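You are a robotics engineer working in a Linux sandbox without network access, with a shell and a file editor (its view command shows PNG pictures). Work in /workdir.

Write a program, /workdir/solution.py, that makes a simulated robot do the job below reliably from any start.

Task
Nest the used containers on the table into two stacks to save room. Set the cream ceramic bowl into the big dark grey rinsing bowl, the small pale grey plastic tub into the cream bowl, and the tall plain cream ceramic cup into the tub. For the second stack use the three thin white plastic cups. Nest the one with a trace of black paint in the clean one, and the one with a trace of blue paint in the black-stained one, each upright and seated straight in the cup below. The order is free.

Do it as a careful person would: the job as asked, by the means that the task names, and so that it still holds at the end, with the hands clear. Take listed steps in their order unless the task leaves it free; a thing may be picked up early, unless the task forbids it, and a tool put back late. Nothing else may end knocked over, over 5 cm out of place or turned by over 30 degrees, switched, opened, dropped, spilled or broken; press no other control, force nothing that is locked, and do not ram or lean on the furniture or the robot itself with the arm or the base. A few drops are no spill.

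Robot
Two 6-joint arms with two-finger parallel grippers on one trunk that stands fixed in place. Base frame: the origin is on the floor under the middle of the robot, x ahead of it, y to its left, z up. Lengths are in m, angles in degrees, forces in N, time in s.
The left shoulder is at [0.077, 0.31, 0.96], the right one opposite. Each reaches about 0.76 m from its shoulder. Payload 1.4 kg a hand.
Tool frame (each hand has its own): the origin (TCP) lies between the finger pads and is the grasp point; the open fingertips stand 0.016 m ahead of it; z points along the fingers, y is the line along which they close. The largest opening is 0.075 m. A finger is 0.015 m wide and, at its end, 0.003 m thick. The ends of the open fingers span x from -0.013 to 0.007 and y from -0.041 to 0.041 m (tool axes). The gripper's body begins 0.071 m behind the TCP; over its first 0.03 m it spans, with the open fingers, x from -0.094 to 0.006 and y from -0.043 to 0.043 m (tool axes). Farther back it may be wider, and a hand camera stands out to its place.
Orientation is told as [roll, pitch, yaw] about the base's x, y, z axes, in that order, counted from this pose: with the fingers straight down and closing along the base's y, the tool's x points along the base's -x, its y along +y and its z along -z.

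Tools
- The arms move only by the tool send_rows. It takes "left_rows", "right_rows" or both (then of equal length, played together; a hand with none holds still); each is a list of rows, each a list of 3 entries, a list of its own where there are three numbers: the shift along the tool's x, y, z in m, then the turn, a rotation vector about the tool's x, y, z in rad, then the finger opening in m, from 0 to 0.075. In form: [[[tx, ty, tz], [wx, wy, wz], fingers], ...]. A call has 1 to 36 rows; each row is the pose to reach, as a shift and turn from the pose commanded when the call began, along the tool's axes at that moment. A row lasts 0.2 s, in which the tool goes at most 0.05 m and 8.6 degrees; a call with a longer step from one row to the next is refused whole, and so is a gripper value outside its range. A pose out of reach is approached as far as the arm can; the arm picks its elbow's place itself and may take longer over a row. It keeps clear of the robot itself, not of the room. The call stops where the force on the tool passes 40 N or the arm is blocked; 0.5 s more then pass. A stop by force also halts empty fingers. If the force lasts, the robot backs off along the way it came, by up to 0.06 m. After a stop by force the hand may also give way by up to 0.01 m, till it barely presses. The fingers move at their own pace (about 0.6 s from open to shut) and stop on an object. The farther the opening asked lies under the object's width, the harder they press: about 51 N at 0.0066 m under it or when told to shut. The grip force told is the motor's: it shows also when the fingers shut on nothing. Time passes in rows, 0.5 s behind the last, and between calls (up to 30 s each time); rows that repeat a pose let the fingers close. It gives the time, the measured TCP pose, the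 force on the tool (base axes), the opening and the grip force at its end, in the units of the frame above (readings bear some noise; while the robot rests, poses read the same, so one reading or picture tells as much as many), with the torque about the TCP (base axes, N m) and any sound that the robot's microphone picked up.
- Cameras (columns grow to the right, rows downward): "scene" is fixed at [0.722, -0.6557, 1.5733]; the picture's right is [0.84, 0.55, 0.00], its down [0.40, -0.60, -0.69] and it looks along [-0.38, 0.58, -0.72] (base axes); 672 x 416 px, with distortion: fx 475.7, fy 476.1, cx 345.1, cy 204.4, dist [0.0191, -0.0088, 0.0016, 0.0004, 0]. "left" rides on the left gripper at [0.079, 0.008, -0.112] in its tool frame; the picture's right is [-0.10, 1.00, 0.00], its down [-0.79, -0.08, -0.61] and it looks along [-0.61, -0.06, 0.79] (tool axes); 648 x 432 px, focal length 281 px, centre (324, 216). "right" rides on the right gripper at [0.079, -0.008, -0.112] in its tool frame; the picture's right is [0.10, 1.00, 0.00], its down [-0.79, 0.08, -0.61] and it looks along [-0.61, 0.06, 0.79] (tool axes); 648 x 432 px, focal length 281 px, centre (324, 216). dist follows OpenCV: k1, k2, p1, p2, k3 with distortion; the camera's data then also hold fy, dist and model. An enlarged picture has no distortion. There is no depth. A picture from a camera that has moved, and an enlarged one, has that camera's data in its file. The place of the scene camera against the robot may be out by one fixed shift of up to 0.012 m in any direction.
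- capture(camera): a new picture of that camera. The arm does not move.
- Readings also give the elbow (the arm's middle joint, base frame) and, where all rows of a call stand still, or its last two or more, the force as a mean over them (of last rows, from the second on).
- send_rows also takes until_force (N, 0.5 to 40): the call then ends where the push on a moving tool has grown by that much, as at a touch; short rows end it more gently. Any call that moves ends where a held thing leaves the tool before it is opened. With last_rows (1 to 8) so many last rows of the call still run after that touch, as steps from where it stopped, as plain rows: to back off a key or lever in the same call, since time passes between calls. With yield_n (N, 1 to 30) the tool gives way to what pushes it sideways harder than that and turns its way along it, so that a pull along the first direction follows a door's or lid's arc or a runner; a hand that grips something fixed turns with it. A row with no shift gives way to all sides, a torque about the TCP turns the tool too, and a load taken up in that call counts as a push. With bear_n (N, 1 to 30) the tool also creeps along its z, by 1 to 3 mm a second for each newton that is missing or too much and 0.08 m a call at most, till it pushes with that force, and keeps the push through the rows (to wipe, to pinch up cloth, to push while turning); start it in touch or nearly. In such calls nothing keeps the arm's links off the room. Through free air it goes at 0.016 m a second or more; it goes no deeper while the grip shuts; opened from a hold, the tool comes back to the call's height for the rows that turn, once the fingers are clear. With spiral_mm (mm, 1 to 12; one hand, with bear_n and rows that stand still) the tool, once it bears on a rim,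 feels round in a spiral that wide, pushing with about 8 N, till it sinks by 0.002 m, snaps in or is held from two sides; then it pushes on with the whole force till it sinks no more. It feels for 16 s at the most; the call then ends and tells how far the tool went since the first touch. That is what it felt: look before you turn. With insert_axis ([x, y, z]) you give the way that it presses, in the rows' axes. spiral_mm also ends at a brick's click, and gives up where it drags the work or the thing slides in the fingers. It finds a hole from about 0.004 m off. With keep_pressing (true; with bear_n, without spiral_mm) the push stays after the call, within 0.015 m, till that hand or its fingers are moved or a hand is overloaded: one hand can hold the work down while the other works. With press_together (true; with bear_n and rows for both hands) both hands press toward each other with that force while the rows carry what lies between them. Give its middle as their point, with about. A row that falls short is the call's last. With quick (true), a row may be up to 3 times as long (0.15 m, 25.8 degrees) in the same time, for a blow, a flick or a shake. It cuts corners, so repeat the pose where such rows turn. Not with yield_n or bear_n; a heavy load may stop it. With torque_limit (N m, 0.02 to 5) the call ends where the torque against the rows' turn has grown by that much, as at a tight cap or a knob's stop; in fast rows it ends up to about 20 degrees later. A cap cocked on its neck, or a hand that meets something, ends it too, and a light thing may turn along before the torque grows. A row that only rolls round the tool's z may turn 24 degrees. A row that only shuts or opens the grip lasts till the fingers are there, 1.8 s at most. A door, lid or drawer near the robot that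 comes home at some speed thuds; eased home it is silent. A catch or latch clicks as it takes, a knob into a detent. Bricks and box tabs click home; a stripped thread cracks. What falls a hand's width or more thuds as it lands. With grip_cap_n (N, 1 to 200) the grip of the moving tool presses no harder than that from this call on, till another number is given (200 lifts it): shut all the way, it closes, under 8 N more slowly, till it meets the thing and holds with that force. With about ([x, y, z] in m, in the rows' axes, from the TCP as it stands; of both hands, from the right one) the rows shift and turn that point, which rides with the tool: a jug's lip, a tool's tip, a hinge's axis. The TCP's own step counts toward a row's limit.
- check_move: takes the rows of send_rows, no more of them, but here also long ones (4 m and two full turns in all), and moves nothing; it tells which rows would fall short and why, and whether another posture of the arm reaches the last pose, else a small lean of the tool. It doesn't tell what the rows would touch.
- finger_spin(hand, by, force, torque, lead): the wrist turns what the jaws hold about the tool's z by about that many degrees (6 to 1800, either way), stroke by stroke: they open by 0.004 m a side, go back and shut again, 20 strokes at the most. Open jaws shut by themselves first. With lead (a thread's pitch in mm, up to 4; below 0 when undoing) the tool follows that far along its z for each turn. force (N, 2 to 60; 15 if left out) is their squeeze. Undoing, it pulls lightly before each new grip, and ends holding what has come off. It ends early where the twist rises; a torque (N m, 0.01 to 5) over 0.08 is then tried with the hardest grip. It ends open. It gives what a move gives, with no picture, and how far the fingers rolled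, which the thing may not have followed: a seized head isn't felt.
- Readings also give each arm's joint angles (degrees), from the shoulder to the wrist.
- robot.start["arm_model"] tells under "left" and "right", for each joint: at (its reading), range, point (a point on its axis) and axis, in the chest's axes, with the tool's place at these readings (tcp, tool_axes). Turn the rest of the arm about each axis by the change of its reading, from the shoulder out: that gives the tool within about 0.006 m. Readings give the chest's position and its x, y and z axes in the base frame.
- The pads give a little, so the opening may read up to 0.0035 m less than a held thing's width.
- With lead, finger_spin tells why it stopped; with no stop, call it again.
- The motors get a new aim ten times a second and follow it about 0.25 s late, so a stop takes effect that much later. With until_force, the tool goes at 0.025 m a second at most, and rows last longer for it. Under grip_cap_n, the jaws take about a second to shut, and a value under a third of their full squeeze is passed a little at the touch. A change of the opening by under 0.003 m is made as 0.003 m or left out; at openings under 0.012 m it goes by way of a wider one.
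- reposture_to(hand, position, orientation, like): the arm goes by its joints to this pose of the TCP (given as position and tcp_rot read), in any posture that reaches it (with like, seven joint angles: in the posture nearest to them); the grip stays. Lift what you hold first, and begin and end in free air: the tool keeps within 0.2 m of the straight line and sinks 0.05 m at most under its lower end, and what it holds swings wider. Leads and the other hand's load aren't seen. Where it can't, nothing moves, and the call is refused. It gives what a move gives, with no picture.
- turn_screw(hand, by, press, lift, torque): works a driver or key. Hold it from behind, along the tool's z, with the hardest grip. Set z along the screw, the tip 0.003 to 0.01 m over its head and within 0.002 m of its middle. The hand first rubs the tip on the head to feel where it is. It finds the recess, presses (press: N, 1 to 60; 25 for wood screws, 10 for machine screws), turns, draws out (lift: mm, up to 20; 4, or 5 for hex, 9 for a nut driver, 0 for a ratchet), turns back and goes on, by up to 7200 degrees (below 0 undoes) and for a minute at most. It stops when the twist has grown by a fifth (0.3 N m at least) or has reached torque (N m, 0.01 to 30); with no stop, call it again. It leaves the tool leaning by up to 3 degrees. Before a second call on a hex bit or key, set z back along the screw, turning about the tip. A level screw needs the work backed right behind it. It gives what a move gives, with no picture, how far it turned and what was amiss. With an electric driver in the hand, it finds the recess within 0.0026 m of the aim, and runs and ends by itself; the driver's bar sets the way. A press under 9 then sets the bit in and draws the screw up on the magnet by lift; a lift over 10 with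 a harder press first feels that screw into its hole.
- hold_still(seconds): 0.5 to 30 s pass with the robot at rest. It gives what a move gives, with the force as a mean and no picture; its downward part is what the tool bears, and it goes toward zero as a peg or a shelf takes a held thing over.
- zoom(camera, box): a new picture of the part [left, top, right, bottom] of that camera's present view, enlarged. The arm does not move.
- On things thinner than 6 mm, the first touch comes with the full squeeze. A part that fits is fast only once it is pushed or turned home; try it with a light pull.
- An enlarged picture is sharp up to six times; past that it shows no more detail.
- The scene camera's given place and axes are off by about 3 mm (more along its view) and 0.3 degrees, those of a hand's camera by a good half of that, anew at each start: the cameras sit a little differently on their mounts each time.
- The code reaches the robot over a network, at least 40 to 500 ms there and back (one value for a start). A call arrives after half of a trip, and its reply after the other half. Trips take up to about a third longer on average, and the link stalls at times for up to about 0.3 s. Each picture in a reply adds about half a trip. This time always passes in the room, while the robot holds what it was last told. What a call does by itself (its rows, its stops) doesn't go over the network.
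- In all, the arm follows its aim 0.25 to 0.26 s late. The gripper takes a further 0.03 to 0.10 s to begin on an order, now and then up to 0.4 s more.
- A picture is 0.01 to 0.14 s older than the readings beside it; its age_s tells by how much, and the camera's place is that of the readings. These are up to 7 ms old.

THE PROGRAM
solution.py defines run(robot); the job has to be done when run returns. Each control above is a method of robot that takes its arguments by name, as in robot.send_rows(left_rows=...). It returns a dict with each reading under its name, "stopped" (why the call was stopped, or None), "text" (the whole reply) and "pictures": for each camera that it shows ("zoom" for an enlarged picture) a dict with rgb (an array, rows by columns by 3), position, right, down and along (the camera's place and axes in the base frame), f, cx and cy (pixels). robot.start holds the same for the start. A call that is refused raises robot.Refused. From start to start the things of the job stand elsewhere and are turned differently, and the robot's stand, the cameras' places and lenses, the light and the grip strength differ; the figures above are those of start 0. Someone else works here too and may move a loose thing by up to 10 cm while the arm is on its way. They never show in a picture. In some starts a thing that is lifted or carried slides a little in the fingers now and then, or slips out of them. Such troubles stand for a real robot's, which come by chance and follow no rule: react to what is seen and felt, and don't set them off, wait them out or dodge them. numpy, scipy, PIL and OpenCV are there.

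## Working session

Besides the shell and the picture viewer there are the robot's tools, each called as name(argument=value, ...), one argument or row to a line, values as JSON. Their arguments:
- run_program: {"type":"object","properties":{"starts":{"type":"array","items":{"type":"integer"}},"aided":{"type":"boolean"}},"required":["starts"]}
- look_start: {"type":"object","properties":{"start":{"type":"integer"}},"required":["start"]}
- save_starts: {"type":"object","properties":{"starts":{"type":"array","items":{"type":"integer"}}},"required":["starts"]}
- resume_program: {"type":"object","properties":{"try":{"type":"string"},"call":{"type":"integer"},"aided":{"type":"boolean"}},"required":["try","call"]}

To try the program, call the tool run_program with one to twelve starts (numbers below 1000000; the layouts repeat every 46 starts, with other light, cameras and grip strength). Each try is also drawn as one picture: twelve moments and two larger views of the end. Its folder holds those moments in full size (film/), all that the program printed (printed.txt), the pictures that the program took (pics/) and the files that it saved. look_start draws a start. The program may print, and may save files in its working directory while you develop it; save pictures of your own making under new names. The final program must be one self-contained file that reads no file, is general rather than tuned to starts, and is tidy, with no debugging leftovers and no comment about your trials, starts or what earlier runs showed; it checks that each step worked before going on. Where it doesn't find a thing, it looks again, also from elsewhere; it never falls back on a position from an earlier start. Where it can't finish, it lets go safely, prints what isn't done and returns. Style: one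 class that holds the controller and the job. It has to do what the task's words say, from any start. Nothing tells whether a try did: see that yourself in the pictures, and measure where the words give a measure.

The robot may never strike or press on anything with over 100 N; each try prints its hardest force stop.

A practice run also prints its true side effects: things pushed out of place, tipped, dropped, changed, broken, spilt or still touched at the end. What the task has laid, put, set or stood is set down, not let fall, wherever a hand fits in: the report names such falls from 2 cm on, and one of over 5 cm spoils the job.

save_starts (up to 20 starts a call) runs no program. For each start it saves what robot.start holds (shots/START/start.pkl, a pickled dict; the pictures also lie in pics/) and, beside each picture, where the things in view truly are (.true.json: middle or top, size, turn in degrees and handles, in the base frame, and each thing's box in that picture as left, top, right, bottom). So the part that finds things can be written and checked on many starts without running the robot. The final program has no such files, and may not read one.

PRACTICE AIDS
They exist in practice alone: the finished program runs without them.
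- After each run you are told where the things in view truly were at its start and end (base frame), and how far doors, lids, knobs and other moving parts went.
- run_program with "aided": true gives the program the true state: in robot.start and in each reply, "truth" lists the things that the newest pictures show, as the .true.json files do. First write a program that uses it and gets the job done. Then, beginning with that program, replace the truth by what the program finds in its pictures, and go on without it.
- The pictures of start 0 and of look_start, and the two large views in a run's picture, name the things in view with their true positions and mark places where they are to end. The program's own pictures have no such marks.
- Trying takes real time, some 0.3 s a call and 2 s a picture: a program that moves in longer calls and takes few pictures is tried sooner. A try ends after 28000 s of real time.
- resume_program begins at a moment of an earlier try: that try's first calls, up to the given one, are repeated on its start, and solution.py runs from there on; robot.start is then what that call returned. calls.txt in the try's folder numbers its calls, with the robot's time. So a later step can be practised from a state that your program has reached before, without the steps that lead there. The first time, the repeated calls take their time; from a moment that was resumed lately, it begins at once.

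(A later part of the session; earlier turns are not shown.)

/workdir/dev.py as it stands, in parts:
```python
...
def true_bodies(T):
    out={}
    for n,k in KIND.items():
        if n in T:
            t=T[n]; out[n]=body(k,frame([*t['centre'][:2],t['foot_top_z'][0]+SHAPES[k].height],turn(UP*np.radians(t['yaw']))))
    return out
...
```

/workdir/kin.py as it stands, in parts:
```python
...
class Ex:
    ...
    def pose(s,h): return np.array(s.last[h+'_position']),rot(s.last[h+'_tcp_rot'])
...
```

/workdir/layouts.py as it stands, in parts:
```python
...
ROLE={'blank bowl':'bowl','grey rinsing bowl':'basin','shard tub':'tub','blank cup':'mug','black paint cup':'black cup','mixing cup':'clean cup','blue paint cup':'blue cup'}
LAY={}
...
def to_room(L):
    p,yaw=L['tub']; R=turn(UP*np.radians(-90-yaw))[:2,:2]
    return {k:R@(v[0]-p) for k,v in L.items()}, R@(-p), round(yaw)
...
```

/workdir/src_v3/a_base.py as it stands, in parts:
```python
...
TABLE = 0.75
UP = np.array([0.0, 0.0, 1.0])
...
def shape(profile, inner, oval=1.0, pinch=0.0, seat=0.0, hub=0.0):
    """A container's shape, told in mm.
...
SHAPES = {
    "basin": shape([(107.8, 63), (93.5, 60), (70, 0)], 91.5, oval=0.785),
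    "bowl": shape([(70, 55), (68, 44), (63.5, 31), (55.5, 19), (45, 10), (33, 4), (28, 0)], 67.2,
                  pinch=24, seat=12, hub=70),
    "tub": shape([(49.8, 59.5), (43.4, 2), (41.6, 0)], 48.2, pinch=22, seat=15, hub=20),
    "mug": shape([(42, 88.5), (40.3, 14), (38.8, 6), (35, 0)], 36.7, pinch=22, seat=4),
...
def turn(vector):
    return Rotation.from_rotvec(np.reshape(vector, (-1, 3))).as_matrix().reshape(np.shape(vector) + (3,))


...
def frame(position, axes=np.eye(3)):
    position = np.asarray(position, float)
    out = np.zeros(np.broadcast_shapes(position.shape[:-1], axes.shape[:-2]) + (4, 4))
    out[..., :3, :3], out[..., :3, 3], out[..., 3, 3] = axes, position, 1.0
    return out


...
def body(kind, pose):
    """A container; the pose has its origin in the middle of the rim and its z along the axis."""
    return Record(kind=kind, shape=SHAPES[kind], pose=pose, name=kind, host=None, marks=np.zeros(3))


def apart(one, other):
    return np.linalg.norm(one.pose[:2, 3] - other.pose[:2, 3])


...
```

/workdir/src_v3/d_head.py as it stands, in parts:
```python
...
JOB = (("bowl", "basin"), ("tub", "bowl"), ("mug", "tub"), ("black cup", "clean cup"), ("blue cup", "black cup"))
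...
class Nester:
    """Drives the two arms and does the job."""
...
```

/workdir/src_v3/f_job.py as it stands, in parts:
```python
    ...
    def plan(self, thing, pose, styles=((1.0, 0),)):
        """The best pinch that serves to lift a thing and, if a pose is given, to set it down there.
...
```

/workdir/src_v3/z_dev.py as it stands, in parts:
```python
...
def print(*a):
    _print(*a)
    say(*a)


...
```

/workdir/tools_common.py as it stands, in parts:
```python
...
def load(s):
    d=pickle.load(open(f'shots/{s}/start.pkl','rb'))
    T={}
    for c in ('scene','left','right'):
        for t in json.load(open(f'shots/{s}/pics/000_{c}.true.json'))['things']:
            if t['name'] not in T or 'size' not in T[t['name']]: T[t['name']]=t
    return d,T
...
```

```bash
cd /workdir; cat src/z_dev.py; cat chart_test.py; cat layouts.py; cat offline_plan.py; cat dev.py
```

```text
# ============================================================================================ DEV HARNESS
import pickle, traceback, time, inspect
np.set_printoptions(suppress=True, linewidth=200, precision=1)
ROLE = {'blank bowl': 'bowl', 'grey rinsing bowl': 'basin', 'shard tub': 'tub', 'blank cup': 'mug',
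        'black paint cup': 'black cup', 'mixing cup': 'clean cup', 'blue paint cup': 'blue cup'}


MOVES = []
LOG = open('log.txt', 'w')
_print = print


def say(*a):
    _print(*a, file=LOG)
    LOG.flush()


def print(*a):
    _print(*a)
    say(*a)


class Tap:
    def __init__(self, robot):
        self.robot, self.start, self.Refused, self.calls = robot, robot.start, robot.Refused, 0
        self.truth, self.picture = {}, None

    def __getattr__(self, name):
        def call(**kw):
            self.calls += 1
            reply = getattr(self.robot, name)(**kw)
            for t in reply.get('truth') or []:
                if t['name'] in ROLE and 'size' in t:
                    self.truth[ROLE[t['name']]] = (self.calls, t)
            if reply.get('pictures'):
                self.picture = list(reply['pictures'].values())[0]
            if name == 'send_rows':
                MOVES.append((self.calls, kw, {k: v for k, v in reply.items() if k not in ('pictures', 'truth')}))
                extra = [l for l in reply['text'].split('\n') if any(w in l.lower() for w in ('reach', 'sound', 'heard', 'thud', 'slid', 'left the', 'blocked'))]
                if reply['stopped'] or extra:
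                    say('   !! call', self.calls, reply['stopped'], [e for e in extra if e != reply['stopped']])
            return reply
        return call


class Dev(Nester):
    shots = 0
    log = []
    told = {}

    def note(self, what, arm, values):
        say('       ', 'c%d' % self.robot.calls, what, np.array(values) * 1000, 'F', np.round(self.last[arm.hand + '_force']))

    def regain(self, stack):
        if self.arms[0].tied + self.arms[1].tied:
            x = self.robot.truth.get(stack[0].name, (0, dict(centre=[0, 0, 0], tilt=0)))[1]
            print('  regain c%d' % self.robot.calls, [t.name for t in stack], np.round(apply(stack[0].pose, -UP * stack[0].shape.height / 2) * 1000), 'lean %.0f' % lean_of(stack[0].pose), 'truth', x['centre'], x['tilt'])
        Nester.regain(self, stack)

    def attempt(self, action, *a):
        ok = Nester.attempt(self, action, *a)
        if not ok:
            print('  at c%d t%.0f' % (self.robot.calls, self.last['clock']))
        return ok

    def touch_down(self, arm, height):
        thing = arm.load
        host = min(self.standing_things(), key=lambda t: apart(t, thing) - 0.01 * t.pose[2, 3])
        T = self.robot.truth
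        if thing.name in T and host.name in T:
            say('   REL', thing.name, 'truth', np.array(T[thing.name][1]['centre'][:2]) * 1000 - np.array(T[host.name][1]['centre'][:2]) * 1000)
        Nester.touch_down(self, arm, height)

    def where(self):
        return next((f.function + ':' + str(f.lineno) for f in inspect.stack()[2:] if f.function not in ('look', 'where', 'confirm', 'look_from')), '')

    def truth_line(self):
        out = []
        for t in self.things:
            if t.name in self.robot.truth and self.robot.truth[t.name][0] == self.robot.calls:
                x = self.robot.truth[t.name][1]
                now = (x['centre'], x['tilt'])
                if self.told.setdefault(t.name, now) != now:
                    self.told[t.name] = now
                    out.append('%s@%s z%.3f t%d y%d' % (t.name.split()[0], np.array(x['centre'][:2]) * 1000, x['centre'][2] - x['size'][2] / 2, x['tilt'], x['yaw']))
        return ' '.join(out)

    def draw(self, view, label):
        im = np.ascontiguousarray(view.rgb[:, :, ::-1].astype(np.uint8))
        im[view.clear == 0] = (im[view.clear == 0] * 0.8 + np.array([40, 0, 0])).astype(np.uint8)
        for t in self.things:
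            p, _ = outline(t, view.pose[:3, 3], self.things)
            px = project(view, p)
            for x, y in px[in_sight(view, px)]:
                cv2.circle(im, (int(round(x)), int(round(y))), 1, (0, 0, 255) if t not in [a.load for a in self.arms] else (0, 200, 0), -1)
        cv2.putText(im, label, (4, 425), 0, 0.5, (0, 255, 255), 1)
        cv2.imwrite('v%03d.jpg' % self.robot.calls, im)

    def look(self, arm):
        before = self.tool(arm)
        grip = arm.grip
        state = dict(things=[(t.kind, t.name, t.pose.copy(), t.host and t.host.name) for t in self.things], load=arm.load and arm.load.name, grip=arm.grip, error=arm.error.copy(), doubt=arm.doubt.copy(), seen_at=arm.seen_at, mount=arm.mount, tied=arm.tied)
        view = Nester.look(self, arm)
        change = twist_between(before, self.tool(arm))
        line = 'c%d t%.0f %s %s sup%.2f/%d d%s %s' % (self.robot.calls, self.last['clock'], arm.hand[0], self.where(), view.result.support, view.result.count, change[:3] * 1000, np.degrees(change[3:]))
        line += ' w%.1f g%.0f F%s' % (self.width(arm) * 1000, self.last[arm.hand + '_grip_force'], np.round(self.last[arm.hand + '_force']))
        if arm.load:
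            g = twist_between(grip, arm.grip)
            line += ' | grip%.2f/%d %s %s lean%.1f z%.4f' % (view.grip_result.support, view.grip_result.count, g[:3] * 1000, np.degrees(g[3:]), lean_of(arm.load.pose), arm.load.pose[2, 3] - arm.load.shape.height)
        say(line, self.truth_line())
        self.draw(view, line[:40])
        self.log.append(dict(call=self.robot.calls, hand=arm.hand, picture=self.robot.picture, last={k: v for k, v in self.last.items() if k != 'pictures'}, state=state, truth=dict(self.robot.truth)))
        return view

    def check_place(self, view, thing):
        before = thing.pose
        ok = Nester.check_place(self, view, thing)
        r = view.place_result
        say('     place', thing.name, ok, '%.2f/%d' % (r.support, r.count), twist_between(before, thing.pose)[:3] * 1000)
        return ok

    def plan(self, thing, host, *a, **k):
        p = Nester.plan(self, thing, host, *a, **k)
        say('PLAN', thing.name, host is not None, np.isfinite(p.cost) and (p.arm.hand, *p.choice[2:], round(float(p.cost), 2)))
        return p

    def survey(self):
        Nester.survey(self)
        say('SURVEY dz%.1f' % (self.scene_shift[2] * 1000), [(t.kind, np.round(t.marks, 2).tolist() if t.kind == 'cup' else '', np.round(t.pose[:2, 3] * 1000).tolist()) for t in self.things])
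        self.draw(self.whole_scene, 'survey')


def run(robot):
    dev = Dev(Tap(robot))
    try:
        dev.run()
    except Exception:
        say(traceback.format_exc())
        print('CRASH', traceback.format_exc().split('\n')[-2])
    print('END', [(t.name.split()[0], round(float(lean_of(t.pose)), 1)) for t in dev.things if t.host], 'truth', [(k.split()[0], v[1]['tilt']) for k, v in dev.robot.truth.items() if v[1]['tilt']])
    print('END t%.0f calls %d cpu %.0f' % (dev.last['clock'], dev.robot.calls, time.process_time()))
    pickle.dump(({k: v for k, v in robot.start.items() if k not in ('pictures', 'truth')}, MOVES), open('moves.pkl', 'wb'))
    pickle.dump(dev.log, open('log.pkl', 'wb'))
exec(open('/workdir/dev.py').read())
from scipy.ndimage import distance_transform_edt, label
CELL = 0.005
def table_chart(view, things):
    """How far the bare table reaches round each cell of the work area: up to its edge, or to what lies on it."""
    xs, ys = (np.arange(low, high, CELL) for low, high in WORK_AREA)
    grid = box_points(xs, ys, [TABLE])
    pixels = project(view, grid)
    gaps = np.min([radial(thing, grid)[0] - thing.shape.radius for thing in things], 0)
    hidden = np.any([hidden_by(thing, view.pose[:3, 3], grid) for thing in things], 0) | (gaps < 0)
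    unseen = maximum_filter(hidden.reshape(len(ys), -1), 7).ravel() | ~in_sight(view, pixels)
    colours = sample(view.smooth, pixels[None])[0] + 1.0 if len(pixels) < 32000 else sample(view.smooth, pixels.reshape(len(ys), -1, 2)).reshape(-1, 3) + 1.0
    slope = np.sqrt((view.gx ** 2 + view.gy ** 2).mean(2))
    slope = sample(maximum_filter(slope, 2), pixels.reshape(len(ys), -1, 2)).ravel()
    shade = colours / np.median(colours[~unseen & (gaps < 0.06)], 0)
    plain = ~unseen & (slope < max(1.5 * view.faint, 0.012 * np.median(colours[~unseen & (gaps < 0.06)]))) & (shade.min(1) > 0.75) & (np.ptp(shade, axis=1) < 0.1)
    return grid, plain.reshape(len(ys), -1), unseen.reshape(len(ys), -1), gaps.reshape(len(ys), -1), colours.reshape(len(ys), -1, 3), shade.reshape(len(ys), -1, 3)
class Fake:
    def __init__(s,d,p): s.start=d; s.p=p
    def capture(s,camera): return {'pictures':{'scene':s.p}}
tiles=[]
for s in map(int,sys.argv[1:]):
    d,T=load(s); n=Nester(Fake(d,d['pictures']['scene'])); B=list(true_bodies(T).values())
    v=n.scene_view()
    grid,plain,unseen,gaps,col,shade=table_chart(v,B)
    im=col[:,:,::-1].clip(0,255).astype(np.uint8).copy(); m=im.copy()
    m[plain]=(0,200,0); m[unseen]=(200,0,0)
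    t=np.hstack([im,m])[::-1]; t=np.ascontiguousarray(t); cv2.putText(t,str(s),(2,15),0,0.6,(0,255,255),2); tiles.append(t)
while len(tiles)%5: tiles.append(tiles[0]*0)
cv2.imwrite('pics/m.png',np.vstack([np.hstack(tiles[i:i+5]) for i in range(0,len(tiles),5)]))
exec(open('/workdir/dev.py').read())
ROLE={'blank bowl':'bowl','grey rinsing bowl':'basin','shard tub':'tub','blank cup':'mug','black paint cup':'black cup','mixing cup':'clean cup','blue paint cup':'blue cup'}
LAY={}
for s in starts():
    d,T=load(s)
    if all(k in T and 'centre' in T[k] for k in ROLE): LAY[s]={ROLE[k]:(np.array(T[k]['centre'][:2]),T[k]['yaw']) for k in ROLE}
    else: print('incomplete',s,[k for k in ROLE if k not in T])
def to_room(L):
    p,yaw=L['tub']; R=turn(UP*np.radians(-90-yaw))[:2,:2]
    return {k:R@(v[0]-p) for k,v in L.items()}, R@(-p), round(yaw)
if __name__=='__main__':
    im=np.full((1100,1100,3),255,np.uint8); col={'bowl':(0,160,255),'basin':(80,80,80),'tub':(0,0,0),'mug':(0,200,0),'black cup':(0,0,255),'clean cup':(255,0,255),'blue cup':(255,0,0)}
    px=lambda p:(int(300-p[1]*900),int(400-p[0]*900))
    for s,L in LAY.items():
        Q,base,yaw=to_room(L)
        reach={k:min(np.hypot(v[0][0]-0.077,v[0][1]-y) for y in (0.31,-0.31)) for k,v in L.items()}
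        print(s,yaw,base.round(2),{k[:5]:round(float(v),2) for k,v in reach.items()})
        for k,p in Q.items():
            cv2.drawMarker(im,px(p),col[k],{-90:cv2.MARKER_SQUARE,-135:cv2.MARKER_TRIANGLE_UP,-45:cv2.MARKER_STAR}.get(yaw,0),12,2)
        cv2.circle(im,px(base),6,(0,0,0),1)
    cv2.imwrite('pics/m.png',im)
exec(open('/workdir/dev.py').read())
class Fake:
    def __init__(s,d): s.start=d
ROLE={'blank bowl':'bowl','grey rinsing bowl':'basin','shard tub':'tub','blank cup':'mug','black paint cup':'black cup','mixing cup':'clean cup','blue paint cup':'blue cup'}
f=lambda p:'NONE' if np.isinf(p.cost) else '%s%d %.1f'%(p.arm.hand[0],p.choice[2],p.cost)
j4=float(sys.argv[1]); off=float(sys.argv[2])/1000; order=JOB if sys.argv[3]=='a' else JOB[2:]+JOB[:2]
for s in (list(map(int,sys.argv[4:])) or starts()):
    d,T=load(s); n=Nester(Fake(d)); B={ROLE[k]:v for k,v in true_bodies(T).items()}; n.things=list(B.values()); n.lost=[]
    for a in n.arms: a.error[3]=np.radians(j4); a.error[6]=0.00367*j4+off
    for b in B.values(): b.pose=shifted(b.pose,np.array([off,0,0]))
    out=[]; t0=time.time()
    for g,h in order:
        p=n.plan(B[g],n.seat(B[g],B[h]))
        out.append('%s:%s'%(g[:4],f(p)))
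        if p.cost>5: out[-1]+=' @%s FETCH '%np.round(B[g].pose[:2,3],2)+f(n.plan(B[g],None,list(product((1.0, 0.7, 0.5), (0, 15, 30, 45)))))
        B[g].pose=n.seat(B[g],B[h]); B[g].host=B[h]
    print(s,' | '.join(out),round(time.time()-t0,1),flush=True)
import sys,glob,json,os,pickle,time
sys.path.insert(0,'/workdir')
exec(''.join(open(f).read() for f in sorted(glob.glob('/workdir/src/[a-y]_*.py'))),globals())
from tools_common import load, starts
from mont import mont
np.set_printoptions(suppress=True,linewidth=200,precision=4)
KIND={'blank bowl':'bowl','grey rinsing bowl':'basin','shard tub':'tub','blank cup':'mug','black paint cup':'cup','mixing cup':'cup','blue paint cup':'cup'}
def true_bodies(T):
    out={}
    for n,k in KIND.items():
        if n in T:
            t=T[n]; out[n]=body(k,frame([*t['centre'][:2],t['foot_top_z'][0]+SHAPES[k].height],turn(UP*np.radians(t['yaw']))))
    return out
def pic(f):
    f=f[:-4] if f.endswith('.png') else f
    c=json.load(open(f+'.json')); c={k:(np.array(v) if isinstance(v,list) else v) for k,v in c.items()}
    c['rgb']=cv2.imread(f+'.png')[:,:,::-1].copy(); return c
def draw(view,things,col=(0,0,255),im=None,others=()):
    im=np.ascontiguousarray(view.rgb[:,:,::-1].astype(np.uint8)) if im is None else im
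    for t in things:
        p,_,_=outline(t,view.pose[:3,3],list(things)+list(others)); px=project(view,p); px=px[in_sight(view,px)]
        for x,y in px: cv2.circle(im,(int(round(x)),int(round(y))),1 if view.focal[0]>700 else 0,col,-1)
    return im
def rd(last,h): return frame(last[h+'_position'],Rotation.from_euler('xyz',last[h+'_tcp_rot'],degrees=True).as_matrix()@TOOL_DOWN)
def jac(start,h,q):
    m=start['arm_model'][h]; T=np.eye(4); cols=[]; Ts=[]
    for k in (0,1,3,4,5,6):
        ax=T[:3,:3]@np.array(m['axis'][k]); pt=apply(T,np.array(m['point'][k])); cols.append((ax,pt))
        T=motion(np.r_[0,0,0,ax*np.radians(q[k]-m['at'][k])],pt)@T
    p=apply(T,np.array(m['tcp']))
    return np.array([np.r_[np.cross(a,p-c),a] for a,c in cols]).T
def true_cam(v,bs,tool,rng=6):
    best=None
    for yaw in (-4,-2,0,2,4):
        m=motion(np.r_[0,0,0,0,0,np.radians(yaw)],tool[:3,3])
        parts=[outline(body(b.kind,m@b.pose),v.pose[:3,3],count=32) for b in bs]; p=np.concatenate([x[0] for x in parts]); tg=np.concatenate([x[1] for x in parts])
        ok=in_sight(v,project(v,p)); p,tg=p[ok],tg[ok]
        if len(p)<10: continue
        for a in np.arange(-rng,rng+.1,1.5):
          for b in np.arange(-rng,rng+.1,1.5):
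            m2=motion(np.r_[0,0,0,np.radians([a,b,0])],tool[:3,3])
            sh=box_points([-.012,-.006,0,.006,.012],[-.012,-.006,0,.006,.012],[-.008,0,.008])
            sc=sweep(v,apply(m2,p),tg,sh,4)
            if best is None or sc.max()>best[0]: best=(sc.max(),np.r_[sh[sc.argmax()],np.radians([a,b,yaw])])
    return fit(v,bs,np.array([.01,.01,.01,4,4,4]),twist=best[1],pivot=tool[:3,3],widths=(8,6,5,4,3,2,1.5,1,1))
```

```bash
cd /workdir; python3 layouts.py; ls shots/31 shots/31/pics; ls -d runs/*31* runs/*77*; cat tools_common.py; nproc
```

```text
0 -90 [-0.58 -0.2 ] {'bowl': 0.35, 'basin': 0.43, 'tub': 0.51, 'mug': 0.67, 'black': 0.3, 'clean': 0.32, 'blue ': 0.43}
1 -90 [-0.53 -0.25] {'bowl': 0.31, 'basin': 0.4, 'tub': 0.46, 'mug': 0.66, 'black': 0.33, 'clean': 0.47, 'blue ': 0.35}
2 -90 [-0.58 -0.15] {'bowl': 0.34, 'basin': 0.41, 'tub': 0.53, 'mug': 0.65, 'black': 0.41, 'clean': 0.42, 'blue ': 0.5}
3 -90 [-0.58 -0.2 ] {'bowl': 0.36, 'basin': 0.5, 'tub': 0.51, 'mug': 0.64, 'black': 0.41, 'clean': 0.51, 'blue ': 0.5}
4 -90 [-0.53 -0.2 ] {'bowl': 0.26, 'basin': 0.42, 'tub': 0.47, 'mug': 0.6, 'black': 0.32, 'clean': 0.45, 'blue ': 0.4}
5 -90 [-0.58 -0.2 ] {'bowl': 0.35, 'basin': 0.53, 'tub': 0.51, 'mug': 0.67, 'black': 0.37, 'clean': 0.49, 'blue ': 0.45}
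6 -135 [-0.43 -0.65] {'bowl': 0.6, 'basin': 0.51, 'tub': 0.7, 'mug': 0.57, 'black': 0.35, 'clean': 0.45, 'blue ': 0.26}
7 -90 [-0.58 -0.1 ] {'bowl': 0.33, 'basin': 0.41, 'tub': 0.55, 'mug': 0.72, 'black': 0.3, 'clean': 0.47, 'blue ': 0.44}
8 -135 [-0.43 -0.65] {'bowl': 0.63, 'basin': 0.52, 'tub': 0.7, 'mug': 0.6, 'black': 0.38, 'clean': 0.4, 'blue ': 0.24}
9 -90 [-0.58 -0.25] {'bowl': 0.41, 'basin': 0.51, 'tub': 0.51, 'mug': 0.69, 'black': 0.38, 'clean': 0.53, 'blue ': 0.41}
10 -90 [-0.58 -0.2 ] {'bowl': 0.35, 'basin': 0.51, 'tub': 0.51, 'mug': 0.7, 'black': 0.28, 'clean': 0.32, 'blue ': 0.41}
11 -90 [-0.48  0.  ] {'bowl': 0.37, 'basin': 0.29, 'tub': 0.51, 'mug': 0.63, 'black': 0.24, 'clean': 0.41, 'blue ': 0.45}
12 -90 [-0.58 -0.2 ] {'bowl': 0.35, 'basin': 0.48, 'tub': 0.51, 'mug': 0.69, 'black': 0.31, 'clean': 0.34, 'blue ': 0.49}
13 -90 [-0.53 -0.35] {'bowl': 0.29, 'basin': 0.42, 'tub': 0.45, 'mug': 0.69, 'black': 0.29, 'clean': 0.44, 'blue ': 0.39}
14 -90 [-0.63 -0.25] {'bowl': 0.36, 'basin': 0.5, 'tub': 0.56, 'mug': 0.69, 'black': 0.38, 'clean': 0.57, 'blue ': 0.5}
15 -90 [-0.63 -0.25] {'bowl': 0.39, 'basin': 0.48, 'tub': 0.56, 'mug': 0.65, 'black': 0.35, 'clean': 0.4, 'blue ': 0.49}
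16 -90 [-0.58 -0.2 ] {'bowl': 0.4, 'basin': 0.49, 'tub': 0.51, 'mug': 0.59, 'black': 0.35, 'clean': 0.47, 'blue ': 0.48}
17 -90 [-0.63 -0.15] {'bowl': 0.37, 'basin': 0.51, 'tub': 0.58, 'mug': 0.65, 'black': 0.37, 'clean': 0.5, 'blue ': 0.49}
18 -90 [-0.58 -0.2 ] {'bowl': 0.35, 'basin': 0.48, 'tub': 0.51, 'mug': 0.63, 'black': 0.32, 'clean': 0.47, 'blue ': 0.48}
19 -90 [-0.58 -0.1 ] {'bowl': 0.35, 'basin': 0.45, 'tub': 0.55, 'mug': 0.69, 'black': 0.33, 'clean': 0.5, 'blue ': 0.46}
20 -90 [-0.58 -0.2 ] {'bowl': 0.33, 'basin': 0.5, 'tub': 0.51, 'mug': 0.63, 'black': 0.31, 'clean': 0.49, 'blue ': 0.45}
21 -90 [-0.58 -0.15] {'bowl': 0.37, 'basin': 0.48, 'tub': 0.53, 'mug': 0.61, 'black': 0.31, 'clean': 0.42, 'blue ': 0.45}
22 -90 [-0.63 -0.2 ] {'bowl': 0.35, 'basin': 0.5, 'tub': 0.56, 'mug': 0.69, 'black': 0.41, 'clean': 0.55, 'blue ': 0.49}
23 -90 [-0.63 -0.15] {'bowl': 0.36, 'basin': 0.49, 'tub': 0.58, 'mug': 0.68, 'black': 0.36, 'clean': 0.49, 'blue ': 0.52}
24 -135 [-0.43 -0.65] {'bowl': 0.62, 'basin': 0.51, 'tub': 0.7, 'mug': 0.49, 'black': 0.43, 'clean': 0.36, 'blue ': 0.22}
25 -90 [-0.58 -0.3 ] {'bowl': 0.34, 'basin': 0.43, 'tub': 0.5, 'mug': 0.67, 'black': 0.27, 'clean': 0.46, 'blue ': 0.44}
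26 -90 [-0.58 -0.15] {'bowl': 0.35, 'basin': 0.45, 'tub': 0.53, 'mug': 0.56, 'black': 0.34, 'clean': 0.49, 'blue ': 0.42}
27 -90 [-0.58 -0.2 ] {'bowl': 0.35, 'basin': 0.47, 'tub': 0.51, 'mug': 0.67, 'black': 0.34, 'clean': 0.33, 'blue ': 0.47}
28 -45 [-0.48  0.2 ] {'bowl': 0.33, 'basin': 0.52, 'tub': 0.42, 'mug': 0.71, 'black': 0.53, 'clean': 0.65, 'blue ': 0.73}
29 -90 [-0.58 -0.25] {'bowl': 0.32, 'basin': 0.48, 'tub': 0.51, 'mug': 0.71, 'black': 0.34, 'clean': 0.44, 'blue ': 0.47}
30 -45 [-0.48  0.2 ] {'bowl': 0.34, 'basin': 0.54, 'tub': 0.42, 'mug': 0.71, 'black': 0.58, 'clean': 0.59, 'blue ': 0.73}
31 -45 [-0.48  0.2 ] {'bowl': 0.27, 'basin': 0.48, 'tub': 0.42, 'mug': 0.67, 'black': 0.72, 'clean': 0.66, 'blue ': 0.7}
32 -90 [-0.58 -0.15] {'bowl': 0.32, 'basin': 0.49, 'tub': 0.53, 'mug': 0.66, 'black': 0.33, 'clean': 0.44, 'blue ': 0.45}
33 -90 [-0.53 -0.2 ] {'bowl': 0.27, 'basin': 0.48, 'tub': 0.47, 'mug': 0.67, 'black': 0.25, 'clean': 0.42, 'blue ': 0.4}
34 -90 [-0.58 -0.15] {'bowl': 0.29, 'basin': 0.43, 'tub': 0.53, 'mug': 0.66, 'black': 0.28, 'clean': 0.4, 'blue ': 0.45}
shots/31:
pics
start.pkl

shots/31/pics:
000_left.json
000_left.png
000_left.true.json
000_right.json
000_right.png
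000_right.true.json
000_scene.json
000_scene.png
000_scene.true.json
runs/031_start0
runs/035_start31
runs/037_start31
import pickle, json, numpy as np, cv2, glob, os
def load(s):
    d=pickle.load(open(f'shots/{s}/start.pkl','rb'))
    T={}
    for c in ('scene','left','right'):
        for t in json.load(open(f'shots/{s}/pics/000_{c}.true.json'))['things']:
            if t['name'] not in T or 'size' not in T[t['name']]: T[t['name']]=t
    return d,T
def starts(): return sorted(int(os.path.basename(p)) for p in glob.glob('shots/*'))
2ls: cannot access 'runs/*77*': No such file or directory
```

look_start(
  start=31,
)

```text
clock: 0.0
left_position: [0.2884, 0.1653, 1.0054]
left_tcp_rot: [-0.3, 0.4, -0.2]
left_force: [0.1, 0.0, 0.2]
left_ft_torque: [-0.02, 0.02, -0.01]
left_width: 0.0751
left_grip_force: 0.0
left_joint angles: [26.1, 7.3, 0.0, 91.1, 81.8, 89.6, 25.9]
left_elbow: [0.1081, 0.276, 1.222]
right_position: [0.3073, -0.1273, 1.0055]
right_tcp_rot: [0.4, 0.1, 0.0]
right_force: [0.5, -0.6, -0.5]
right_ft_torque: [0.02, -0.02, 0.03]
right_width: 0.0751
right_grip_force: 0.1
right_joint angles: [30.4, 14.9, 0.0, 81.9, 83.1, 89.6, 30.4]
right_elbow: [0.1361, -0.2559, 1.2147]
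chest position: [0.0, -0.0, 0.9601]
chest axes: [[1.0, 0.0, 0.0], [0.0, 1.0, 0.0], [0.0, 0.0, 1.0]]
pictures: runs/038_start31/pics/000_scene.png, runs/038_start31/pics/000_right.png, runs/038_start31/pics/000_left.png
```

View /workdir/runs/038_start31/pics/000_scene.png

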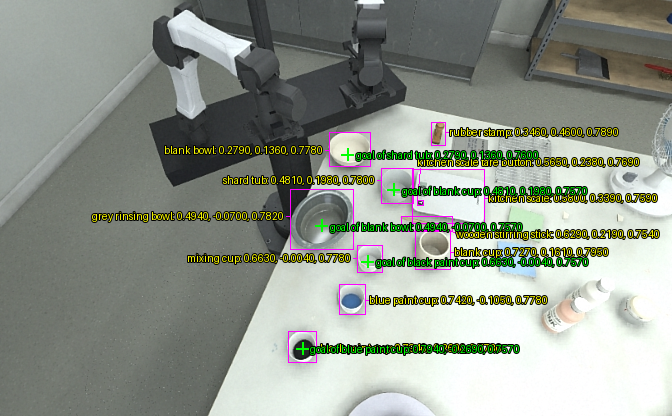

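View /workdir/pics/m.png

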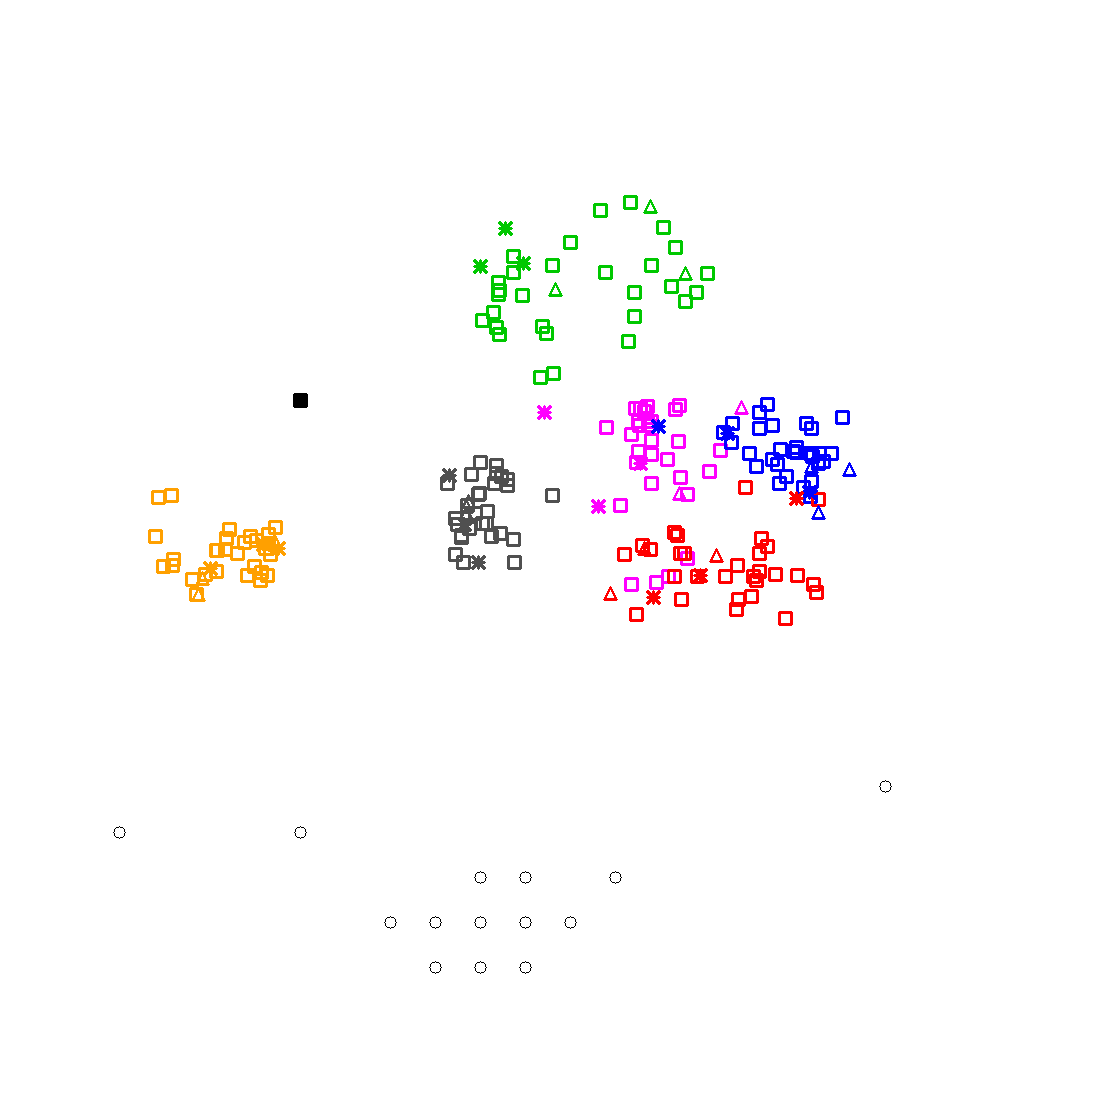

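```bash
cd /workdir; cat > synth.py <<'EOF'
import sys
_argv=sys.argv; __name__='x'
exec(open('/workdir/layouts.py').read())
class Fake:
    def __init__(s,d): s.start=d
ROOM={s:to_room(L) for s,L in LAY.items()}
def synth(stand,rng):
    """random layout for the stand of a given start"""
    p,yaw=LAY[stand]['tub']; R=turn(UP*np.radians(-90-yaw))[:2,:2]
    for _ in range(20000):
        B={}
        for k in ROLE.values():
            kind='cup' if 'cup' in k else k
            s=rng.choice(list(LAY)); q=ROOM[s][0][k]+(rng.normal(size=2)*0.015 if k!='tub' else 0)
            xy=R.T@q+p
            b=body(kind,frame([*xy,TABLE+SHAPES[kind].height],turn(UP*np.radians(LAY[s][k][1]-ROOM[s][2]+yaw)))); b.name=k; B[k]=b
        L=list(B.values())
        if any(min(np.hypot(b.pose[0,3]-0.077,b.pose[1,3]-y) for y in (0.31,-0.31))>0.735 or b.pose[0,3]<0.24 for b in L): continue
        if any(apart(a,b)<a.shape.radius*(1+a.shape.oval)/2+b.shape.radius*(1+b.shape.oval)/2+0.02 for i,a in enumerate(L) for b in L[:i]): continue
        return B
def nester(stand,B,rng,err=True):
    d,T=load(stand); n=Nester(Fake(d)); n.things=list(B.values()); n.lost=[]
    for a in n.arms:
        a.parked=True; a.tied=True
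        if err:
            a.error[:6]=np.radians(np.array([0.3,0.3,0.7,2.8,1.5,2.0])*rng.normal(size=6).clip(-2,2))
            a.error[6]=0.00367*np.degrees(a.error[3])+0.004*rng.normal()
    return n
EOF
cat > synth_stat.py <<'EOF'
exec(open('/workdir/synth.py').read())
ST=list(product((1.0, 0.7, 0.5), (0, 15, 30, 45)))
f=lambda p:'  -  ' if np.isinf(p.cost) else '%s%4.1f'%(p.arm.hand[0],p.cost)
stand=int(sys.argv[1])
for seed in range(int(sys.argv[2]),int(sys.argv[3])):
    rng=np.random.default_rng(seed)
    B=synth(stand,rng) if seed else {ROLE[k]:v for k,v in true_bodies(load(stand)[1]).items()}
    n=nester(stand,B,rng,seed>0); t0=time.time()
    for nm,order in (('a',JOB),('b',JOB[3:]+JOB[:3])):
        kept={k:b.pose for k,b in B.items()}; out=[]
        for g,h in order:
            seat=n.seat(B[g],B[h]); p=n.plan(B[g],seat); s='%s:%s'%(g[:4],f(p))
            if p.cost>7:
                first=n.plan(B[g],None,ST); B[g].pose=seat; s+='(%s>%s)'%(f(first),f(n.plan(B[g],None)))
            B[g].pose=seat; out.append(s)
        for k in B: B[k].pose=kept[k]
        print(seed,nm,' | '.join(out if nm=='a' else out[2:]+out[:2]),'clean',B['clean cup'].pose[:2,3].round(2) , round(time.time()-t0,1),flush=True)
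EOF
(python3 synth_stat.py 31 0 20 > /tmp/s1.txt &  python3 synth_stat.py 31 20 40 > /tmp/s2.txt; wait); cat /tmp/s1.txt /tmp/s2.txt
```

```text
0 a bowl:r 1.6 | tub:l 0.5 | mug:l 1.9 | blac:  -  (r 6.2>l 1.5) | blue:r 6.6 clean [ 0.66 -0.  ] 5.8
0 b bowl:r 1.6 | tub:l 0.5 | mug:l 1.9 | blac:  -  (r 6.2>r 1.4) | blue:r 5.2 clean [ 0.66 -0.  ] 11.5
1 a bowl:r 1.4 | tub:l 0.9 | mug:l 1.8 | blac:r10.4(r 0.2>r 3.8) | blue:  -  (r 6.9>r 3.4) clean [ 0.74 -0.08] 6.8
1 b bowl:r 1.4 | tub:l 0.9 | mug:l 1.8 | blac:r10.4(r 0.2>r 3.8) | blue:  -  (r 6.9>r 3.4) clean [ 0.74 -0.08] 13.5
2 a bowl:r 1.6 | tub:l 0.9 | mug:l 2.1 | blac:r 9.3(r 2.8>r 3.3) | blue:  -  (r 9.9>r 3.1) clean [ 0.76 -0.13] 8.9
2 b bowl:r 1.6 | tub:l 0.9 | mug:l 2.1 | blac:r 9.3(r 2.8>r 3.3) | blue:  -  (r 9.9>r 3.1) clean [ 0.76 -0.13] 17.7
3 a bowl:r 1.6 | tub:l 0.5 | mug:l 1.7 | blac:r 3.2 | blue:  -  (r 7.0>r 1.9) clean [ 0.69 -0.04] 6.5
3 b bowl:r 1.6 | tub:l 0.5 | mug:l 1.7 | blac:r 3.2 | blue:  -  (r 7.0>r 1.9) clean [ 0.69 -0.04] 12.9
4 a bowl:r 1.8 | tub:l 0.6 | mug:l 3.2 | blac:  -  (r 1.2>r 7.3) | blue:  -  (r 4.1>r 5.9) clean [ 0.76 -0.05] 6.3
4 b bowl:r 1.8 | tub:l 0.6 | mug:l 3.2 | blac:  -  (r 1.2>r 9.1) | blue:  -  (r 4.1>r 5.9) clean [ 0.76 -0.05] 12.7
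5 a bowl:r 1.5 | tub:l 0.7 | mug:l 4.2 | blac:r 4.2 | blue:r 9.7(r 5.5>r 2.1) clean [ 0.73 -0.11] 5.9
5 b bowl:r 1.5 | tub:l 0.7 | mug:l 4.2 | blac:r 4.2 | blue:r 9.7(r 5.5>r 2.1) clean [ 0.73 -0.11] 11.8
6 a bowl:l 1.6 | tub:l 0.9 | mug:l 4.9 | blac:r 2.9 | blue:  -  (r 9.5>r 2.0) clean [ 0.72 -0.1 ] 6.1
6 b bowl:l 1.6 | tub:l 0.9 | mug:l 4.9 | blac:r 2.9 | blue:  -  (r 9.5>r 2.0) clean [ 0.72 -0.1 ] 12.2
7 a bowl:r 1.6 | tub:l 0.7 | mug:l 3.1 | blac:r 3.7 | blue:  -  (r10.4>r 1.9) clean [ 0.72 -0.16] 6.2
7 b bowl:r 1.6 | tub:l 0.7 | mug:l 3.1 | blac:r 3.7 | blue:  -  (r10.4>r 1.9) clean [ 0.72 -0.16] 11.9
8 a bowl:r 1.4 | tub:l 0.5 | mug:l 2.2 | blac:  -  (r 0.2>r 6.1) | blue:  -  (r 6.8>r 4.8) clean [ 0.76 -0.08] 6.2
8 b bowl:r 1.4 | tub:l 0.5 | mug:l 2.2 | blac:  -  (r 0.2>r 6.1) | blue:  -  (r 6.8>r 4.8) clean [ 0.76 -0.08] 12.6
9 a bowl:r 1.6 | tub:l 0.6 | mug:l 3.0 | blac:  -  (r 0.2>r 8.7) | blue:  -  (r 6.0>r 7.9) clean [ 0.76 -0.07] 6.5
9 b bowl:r 1.6 | tub:l 0.6 | mug:l 3.0 | blac:  -  (r 0.2>r 8.7) | blue:  -  (r 6.0>r 7.9) clean [ 0.76 -0.07] 12.6
10 a bowl:r 1.7 | tub:l 0.4 | mug:l 2.0 | blac:r 1.5 | blue:r 5.5 clean [ 0.68 -0.06] 1.6
10 b bowl:r 1.7 | tub:l 0.4 | mug:l 2.0 | blac:r 1.5 | blue:r 5.5 clean [ 0.68 -0.06] 3.1
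11 a bowl:r 1.6 | tub:l 0.4 | mug:l 2.2 | blac:r 6.2 | blue:r10.0(r 5.0>r 2.9) clean [ 0.74 -0.07] 5.1
11 b bowl:r 1.6 | tub:l 0.4 | mug:l 2.2 | blac:r 6.2 | blue:r10.0(r 5.0>r 2.9) clean [ 0.74 -0.07] 10.3
12 a bowl:r 1.6 | tub:l 0.4 | mug:l 1.4 | blac:  -  (r 0.2>r 4.2) | blue:  -  (r 5.1>r 3.5) clean [ 0.76 -0.1 ] 5.5
12 b bowl:r 1.6 | tub:l 0.4 | mug:l 1.4 | blac:  -  (r 0.2>r 4.2) | blue:  -  (r 5.1>r 3.5) clean [ 0.76 -0.1 ] 10.9
13 a bowl:r 1.7 | tub:l 0.7 | mug:l 2.0 | blac:  -  (r 0.4>r 4.2) | blue:  -  (r 9.4>r 3.5) clean [ 0.76 -0.11] 5.9
13 b bowl:r 1.7 | tub:l 0.7 | mug:l 2.0 | blac:  -  (r 0.4>r 4.2) | blue:  -  (r 9.4>r 3.5) clean [ 0.76 -0.11] 11.9
14 a bowl:r 1.6 | tub:l 0.5 | mug:l 2.8 | blac:r 3.0 | blue:  -  (r11.9>r 2.0) clean [ 0.72 -0.11] 5.5
14 b bowl:r 1.6 | tub:l 0.5 | mug:l 2.8 | blac:r 3.0 | blue:  -  (r11.9>r 2.0) clean [ 0.72 -0.11] 11.2
15 a bowl:l 1.8 | tub:l 0.9 | mug:  -  (l 5.9>r 0.6) | blac:  -  (r 0.3>  -  ) | blue:  -  (r 9.5>  -  ) clean [ 0.77 -0.09] 9.9
15 b bowl:l 1.8 | tub:l 0.9 | mug:  -  (l 5.9>r 0.6) | blac:  -  (r 0.3>  -  ) | blue:  -  (r 9.5>  -  ) clean [ 0.77 -0.09] 19.5
16 a bowl:r 1.6 | tub:l 0.6 | mug:l 1.7 | blac:r 3.5 | blue:  -  (r 7.7>r 2.1) clean [ 0.7  -0.05] 5.5
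16 b bowl:r 1.6 | tub:l 0.6 | mug:l 1.7 | blac:r 3.2 | blue:  -  (r 7.7>r 2.1) clean [ 0.7  -0.05] 10.9
17 a bowl:r 1.9 | tub:l 0.5 | mug:l 1.7 | blac:r 1.2 | blue:  -  (r 7.7>r 0.7) clean [ 0.66 -0.16] 5.0
17 b bowl:r 1.9 | tub:l 0.5 | mug:l 1.7 | blac:r 1.2 | blue:  -  (r 7.7>r 0.7) clean [ 0.66 -0.16] 10.1
18 a bowl:l 1.6 | tub:l 0.5 | mug:l 1.8 | blac:r 2.6 | blue:  -  (r 6.7>r 1.7) clean [ 0.7  -0.08] 5.1
18 b bowl:l 1.6 | tub:l 0.5 | mug:l 1.8 | blac:r 2.6 | blue:  -  (r 6.7>r 1.7) clean [ 0.7  -0.08] 10.5
19 a bowl:r 1.5 | tub:l 0.9 | mug:l 1.7 | blac:r 3.4 | blue:  -  (r 7.8>r 2.1) clean [ 0.71 -0.12] 5.6
19 b bowl:r 1.5 | tub:l 0.9 | mug:l 1.7 | blac:r 3.2 | blue:  -  (r 7.8>r 2.1) clean [ 0.71 -0.12] 11.3
20 a bowl:l 1.8 | tub:l 0.9 | mug:l 6.1 | blac:r 2.4 | blue:  -  (r10.4>r 1.5) clean [ 0.7  -0.11] 6.3
20 b bowl:l 1.8 | tub:l 0.9 | mug:l 6.1 | blac:r 1.8 | blue:  -  (r10.4>r 1.4) clean [ 0.7  -0.11] 12.4
21 a bowl:r 1.6 | tub:l 0.5 | mug:l 3.0 | blac:r 5.7 | blue:  -  (r 6.2>r 2.7) clean [ 0.73 -0.06] 6.3
21 b bowl:r 1.6 | tub:l 0.5 | mug:l 3.0 | blac:r 5.7 | blue:  -  (r 6.2>r 2.7) clean [ 0.73 -0.06] 12.4
22 a bowl:r 1.8 | tub:l 0.5 | mug:l 2.6 | blac:r 5.1 | blue:  -  (r 9.1>r 2.4) clean [ 0.74 -0.12] 6.2
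22 b bowl:r 1.8 | tub:l 0.5 | mug:l 2.6 | blac:r 5.1 | blue:  -  (r 9.1>r 2.4) clean [ 0.74 -0.12] 12.3
23 a bowl:r 1.8 | tub:l 0.5 | mug:l 4.1 | blac:r 6.1 | blue:  -  (r 9.0>r 2.8) clean [ 0.74 -0.09] 6.6
23 b bowl:r 1.8 | tub:l 0.5 | mug:l 4.1 | blac:r 6.1 | blue:  -  (r 9.0>r 2.8) clean [ 0.74 -0.09] 13.3
24 a bowl:r 1.4 | tub:l 0.5 | mug:l 3.2 | blac:  -  (r 0.2>r 5.3) | blue:  -  (r 8.9>r 4.0) clean [ 0.76 -0.08] 6.8
24 b bowl:r 1.4 | tub:l 0.5 | mug:l 3.2 | blac:  -  (r 0.2>r 5.3) | blue:  -  (r 8.9>r 4.0) clean [ 0.76 -0.08] 13.3
25 a bowl:r 1.6 | tub:r 1.3 | mug:l 2.7 | blac:r 2.6 | blue:  -  (r 6.9>r 1.8) clean [ 0.73 -0.17] 6.2
25 b bowl:r 1.6 | tub:r 1.3 | mug:l 2.7 | blac:r 2.6 | blue:  -  (r 6.9>r 1.8) clean [ 0.73 -0.17] 12.1
26 a bowl:r 1.5 | tub:l 0.5 | mug:l 2.6 | blac:r 0.6 | blue:r 6.6 clean [ 0.6  -0.22] 1.5
26 b bowl:r 1.5 | tub:l 0.5 | mug:l 2.6 | blac:r 0.6 | blue:r 6.6 clean [ 0.6  -0.22] 3.0
27 a bowl:r 1.4 | tub:r 1.3 | mug:l 1.8 | blac:  -  (r 0.8>r 7.9) | blue:  -  (r 9.1>r 6.4) clean [ 0.76 -0.08] 6.9
27 b bowl:r 1.4 | tub:r 1.3 | mug:l 1.8 | blac:  -  (r 0.8>r 7.4) | blue:  -  (r 9.1>r 4.9) clean [ 0.76 -0.08] 14.0
28 a bowl:r 1.5 | tub:l 0.9 | mug:l 4.0 | blac:r 6.3 | blue:  -  (r 6.0>r 2.9) clean [ 0.72 -0.08] 6.0
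28 b bowl:r 1.5 | tub:l 0.9 | mug:l 4.0 | blac:r 5.6 | blue:  -  (r 6.0>r 2.5) clean [ 0.72 -0.08] 11.7
29 a bowl:r 1.9 | tub:l 0.5 | mug:l 5.4 | blac:r 5.0 | blue:  -  (r 7.1>r 2.3) clean [ 0.73 -0.1 ] 5.7
29 b bowl:r 1.9 | tub:l 0.5 | mug:l 5.4 | blac:r 5.0 | blue:  -  (r 7.1>r 2.3) clean [ 0.73 -0.1 ] 11.7
30 a bowl:r 1.5 | tub:l 0.5 | mug:l 1.6 | blac:r 3.0 | blue:  -  (r 7.4>r 1.7) clean [ 0.69 -0.07] 5.9
30 b bowl:r 1.5 | tub:l 0.5 | mug:l 1.6 | blac:r 3.0 | blue:  -  (r 7.4>r 1.7) clean [ 0.69 -0.07] 11.4
31 a bowl:r 1.7 | tub:l 0.8 | mug:l 1.4 | blac:r 5.8 | blue:  -  (r 8.8>r 2.7) clean [ 0.73 -0.1 ] 5.5
31 b bowl:r 1.7 | tub:l 0.8 | mug:l 1.4 | blac:r 5.8 | blue:  -  (r 8.8>r 2.7) clean [ 0.73 -0.1 ] 10.9
32 a bowl:r 1.4 | tub:l 1.1 | mug:l 1.3 | blac:r14.5(r 0.7>r 5.6) | blue:  -  (r 7.3>r 4.3) clean [ 0.75 -0.1 ] 6.3
32 b bowl:r 1.4 | tub:l 1.1 | mug:l 1.3 | blac:r14.5(r 0.7>r 5.6) | blue:  -  (r 7.3>r 4.3) clean [ 0.75 -0.1 ] 12.4
33 a bowl:r 1.5 | tub:l 1.4 | mug:l 2.1 | blac:r10.5(r 1.2>r 6.9) | blue:  -  (r13.3>r 3.7) clean [ 0.7  -0.09] 6.6
33 b bowl:r 1.5 | tub:l 1.4 | mug:l 2.1 | blac:r 2.7 | blue:  -  (r13.3>r 1.9) clean [ 0.7  -0.09] 12.1
34 a bowl:r 1.7 | tub:l 0.5 | mug:l 2.7 | blac:r 9.4(r 0.2>r 3.2) | blue:  -  (r 6.8>r 3.0) clean [ 0.73 -0.06] 6.0
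34 b bowl:r 1.7 | tub:l 0.5 | mug:l 2.7 | blac:r 9.4(r 0.2>r 3.2) | blue:  -  (r 6.8>r 3.0) clean [ 0.73 -0.06] 12.2
35 a bowl:l 1.7 | tub:l 0.5 | mug:l 4.3 | blac:r 5.2 | blue:  -  (r 6.4>r 2.5) clean [ 0.73 -0.08] 5.6
35 b bowl:l 1.7 | tub:l 0.5 | mug:l 4.3 | blac:r 5.2 | blue:  -  (r 6.4>r 2.5) clean [ 0.73 -0.08] 11.1
36 a bowl:r 1.6 | tub:l 0.5 | mug:l 2.4 | blac:r 3.8 | blue:r 9.9(r 5.7>r 2.0) clean [ 0.72 -0.09] 5.4
36 b bowl:r 1.6 | tub:l 0.5 | mug:l 2.4 | blac:r 3.8 | blue:r 9.9(r 5.7>r 2.0) clean [ 0.72 -0.09] 10.7
37 a bowl:r 1.4 | tub:l 0.5 | mug:l 3.1 | blac:r 2.6 | blue:  -  (r 9.9>r 0.2) clean [ 0.56 -0.2 ] 5.5
37 b bowl:r 1.4 | tub:l 0.5 | mug:l 3.1 | blac:r 2.6 | blue:  -  (r 9.9>r 0.2) clean [ 0.56 -0.2 ] 10.7
38 a bowl:l 1.6 | tub:l 0.5 | mug:l 1.8 | blac:r10.3(r 0.6>r 4.1) | blue:  -  (r 6.9>r 3.4) clean [ 0.74 -0.07] 5.7
38 b bowl:l 1.6 | tub:l 0.5 | mug:l 1.8 | blac:r10.3(r 0.6>r 4.1) | blue:  -  (r 6.9>r 3.4) clean [ 0.74 -0.07] 11.3
39 a bowl:r 1.7 | tub:l 0.9 | mug:  -  (l 5.5>r 0.3) | blac:r 2.1 | blue:  -  (r11.5>r 0.3) clean [ 0.61 -0.23] 8.9
39 b bowl:r 1.7 | tub:l 0.9 | mug:  -  (l 5.5>r 0.3) | blac:r 2.1 | blue:  -  (r11.5>r 0.3) clean [ 0.61 -0.23] 17.8
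```

```bash
cd /workdir; ls -dt runs/* | head -70 | tr '\n' ' '; ls runs/037_start31/pics | head -12; ls runs/037_start31; ls -d runs/* | wc -l
```

```text
runs/038_start31 runs/037_start31 runs/035_start31 runs/035_start32 runs/035_start30 runs/035_start33 runs/035_start34 runs/034_start28 runs/034_start26 runs/034_start29 runs/034_start25 runs/034_start27 runs/033_start70 runs/033_start146 runs/033_start105 runs/033_start103 runs/033_start149 runs/032_start24 runs/032_start142 runs/032_start144 runs/032_start100 runs/032_start103 runs/031_start0 runs/030_start24 runs/029_start20 runs/029_start22 runs/029_start21 runs/029_start24 runs/029_start23 runs/028_start99 runs/028_start98 runs/028_start97 runs/028_start95 runs/027_start94 runs/027_start64 runs/027_start95 runs/027_start96 runs/026_start93 runs/026_start95 runs/026_start94 runs/026_start64 runs/026_start92 runs/025_start95 runs/025_start92 runs/025_start64 runs/025_start93 runs/025_start94 runs/024_start59 runs/024_start64 runs/024_start65 runs/024_start61 runs/024_start63 runs/023_start56 runs/023_start58 runs/023_start57 runs/023_start55 runs/023_start51 runs/022_start18 runs/022_start4 runs/022_start11 runs/021_start48 runs/021_start50 runs/021_start49 runs/021_start47 runs/021_start46 runs/020_start54 runs/020_start52 runs/020_start60 runs/020_start16 runs/020_start53 000_left.json
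000_left.png
000_right.json
000_right.png
000_scene.json
000_scene.png
004_scene.json
004_scene.png
005_zoom.json
005_zoom.png
007_zoom.json
007_zoom.png
calls.txt
film
film.png
log.pkl
log.txt
moves.pkl
pics
printed.txt
solution.py
v010.jpg
v028.jpg
v031.jpg
v034.jpg
v038.jpg
v041.jpg
v044.jpg
v047.jpg
v050.jpg
v053.jpg
v055.jpg
v058.jpg
v061.jpg
v064.jpg
v068.jpg
v071.jpg
v075.jpg
v079.jpg
v083.jpg
v086.jpg
v089.jpg
v095.jpg
v102.jpg
v107.jpg
v109.jpg
v112.jpg
v115.jpg
v119.jpg
v123.jpg
v125.jpg
v127.jpg
v135.jpg
v143.jpg
v146.jpg
v148.jpg
v152.jpg
v157.jpg
v162.jpg
v165.jpg
v168.jpg
v173.jpg
v180.jpg
v189.jpg
v197.jpg
v201.jpg
v204.jpg
v208.jpg
v215.jpg
v218.jpg
v221.jpg
v224.jpg
v231.jpg
v234.jpg
v238.jpg
v241.jpg
v248.jpg
v263.jpg
v266.jpg
v268.jpg
v277.jpg
v280.jpg
v283.jpg
v286.jpg
v289.jpg
v292.jpg
v297.jpg
v312.jpg
v314.jpg
v317.jpg
v329.jpg
v332.jpg
v335.jpg
v339.jpg
v341.jpg
v343.jpg
v347.jpg
121
```

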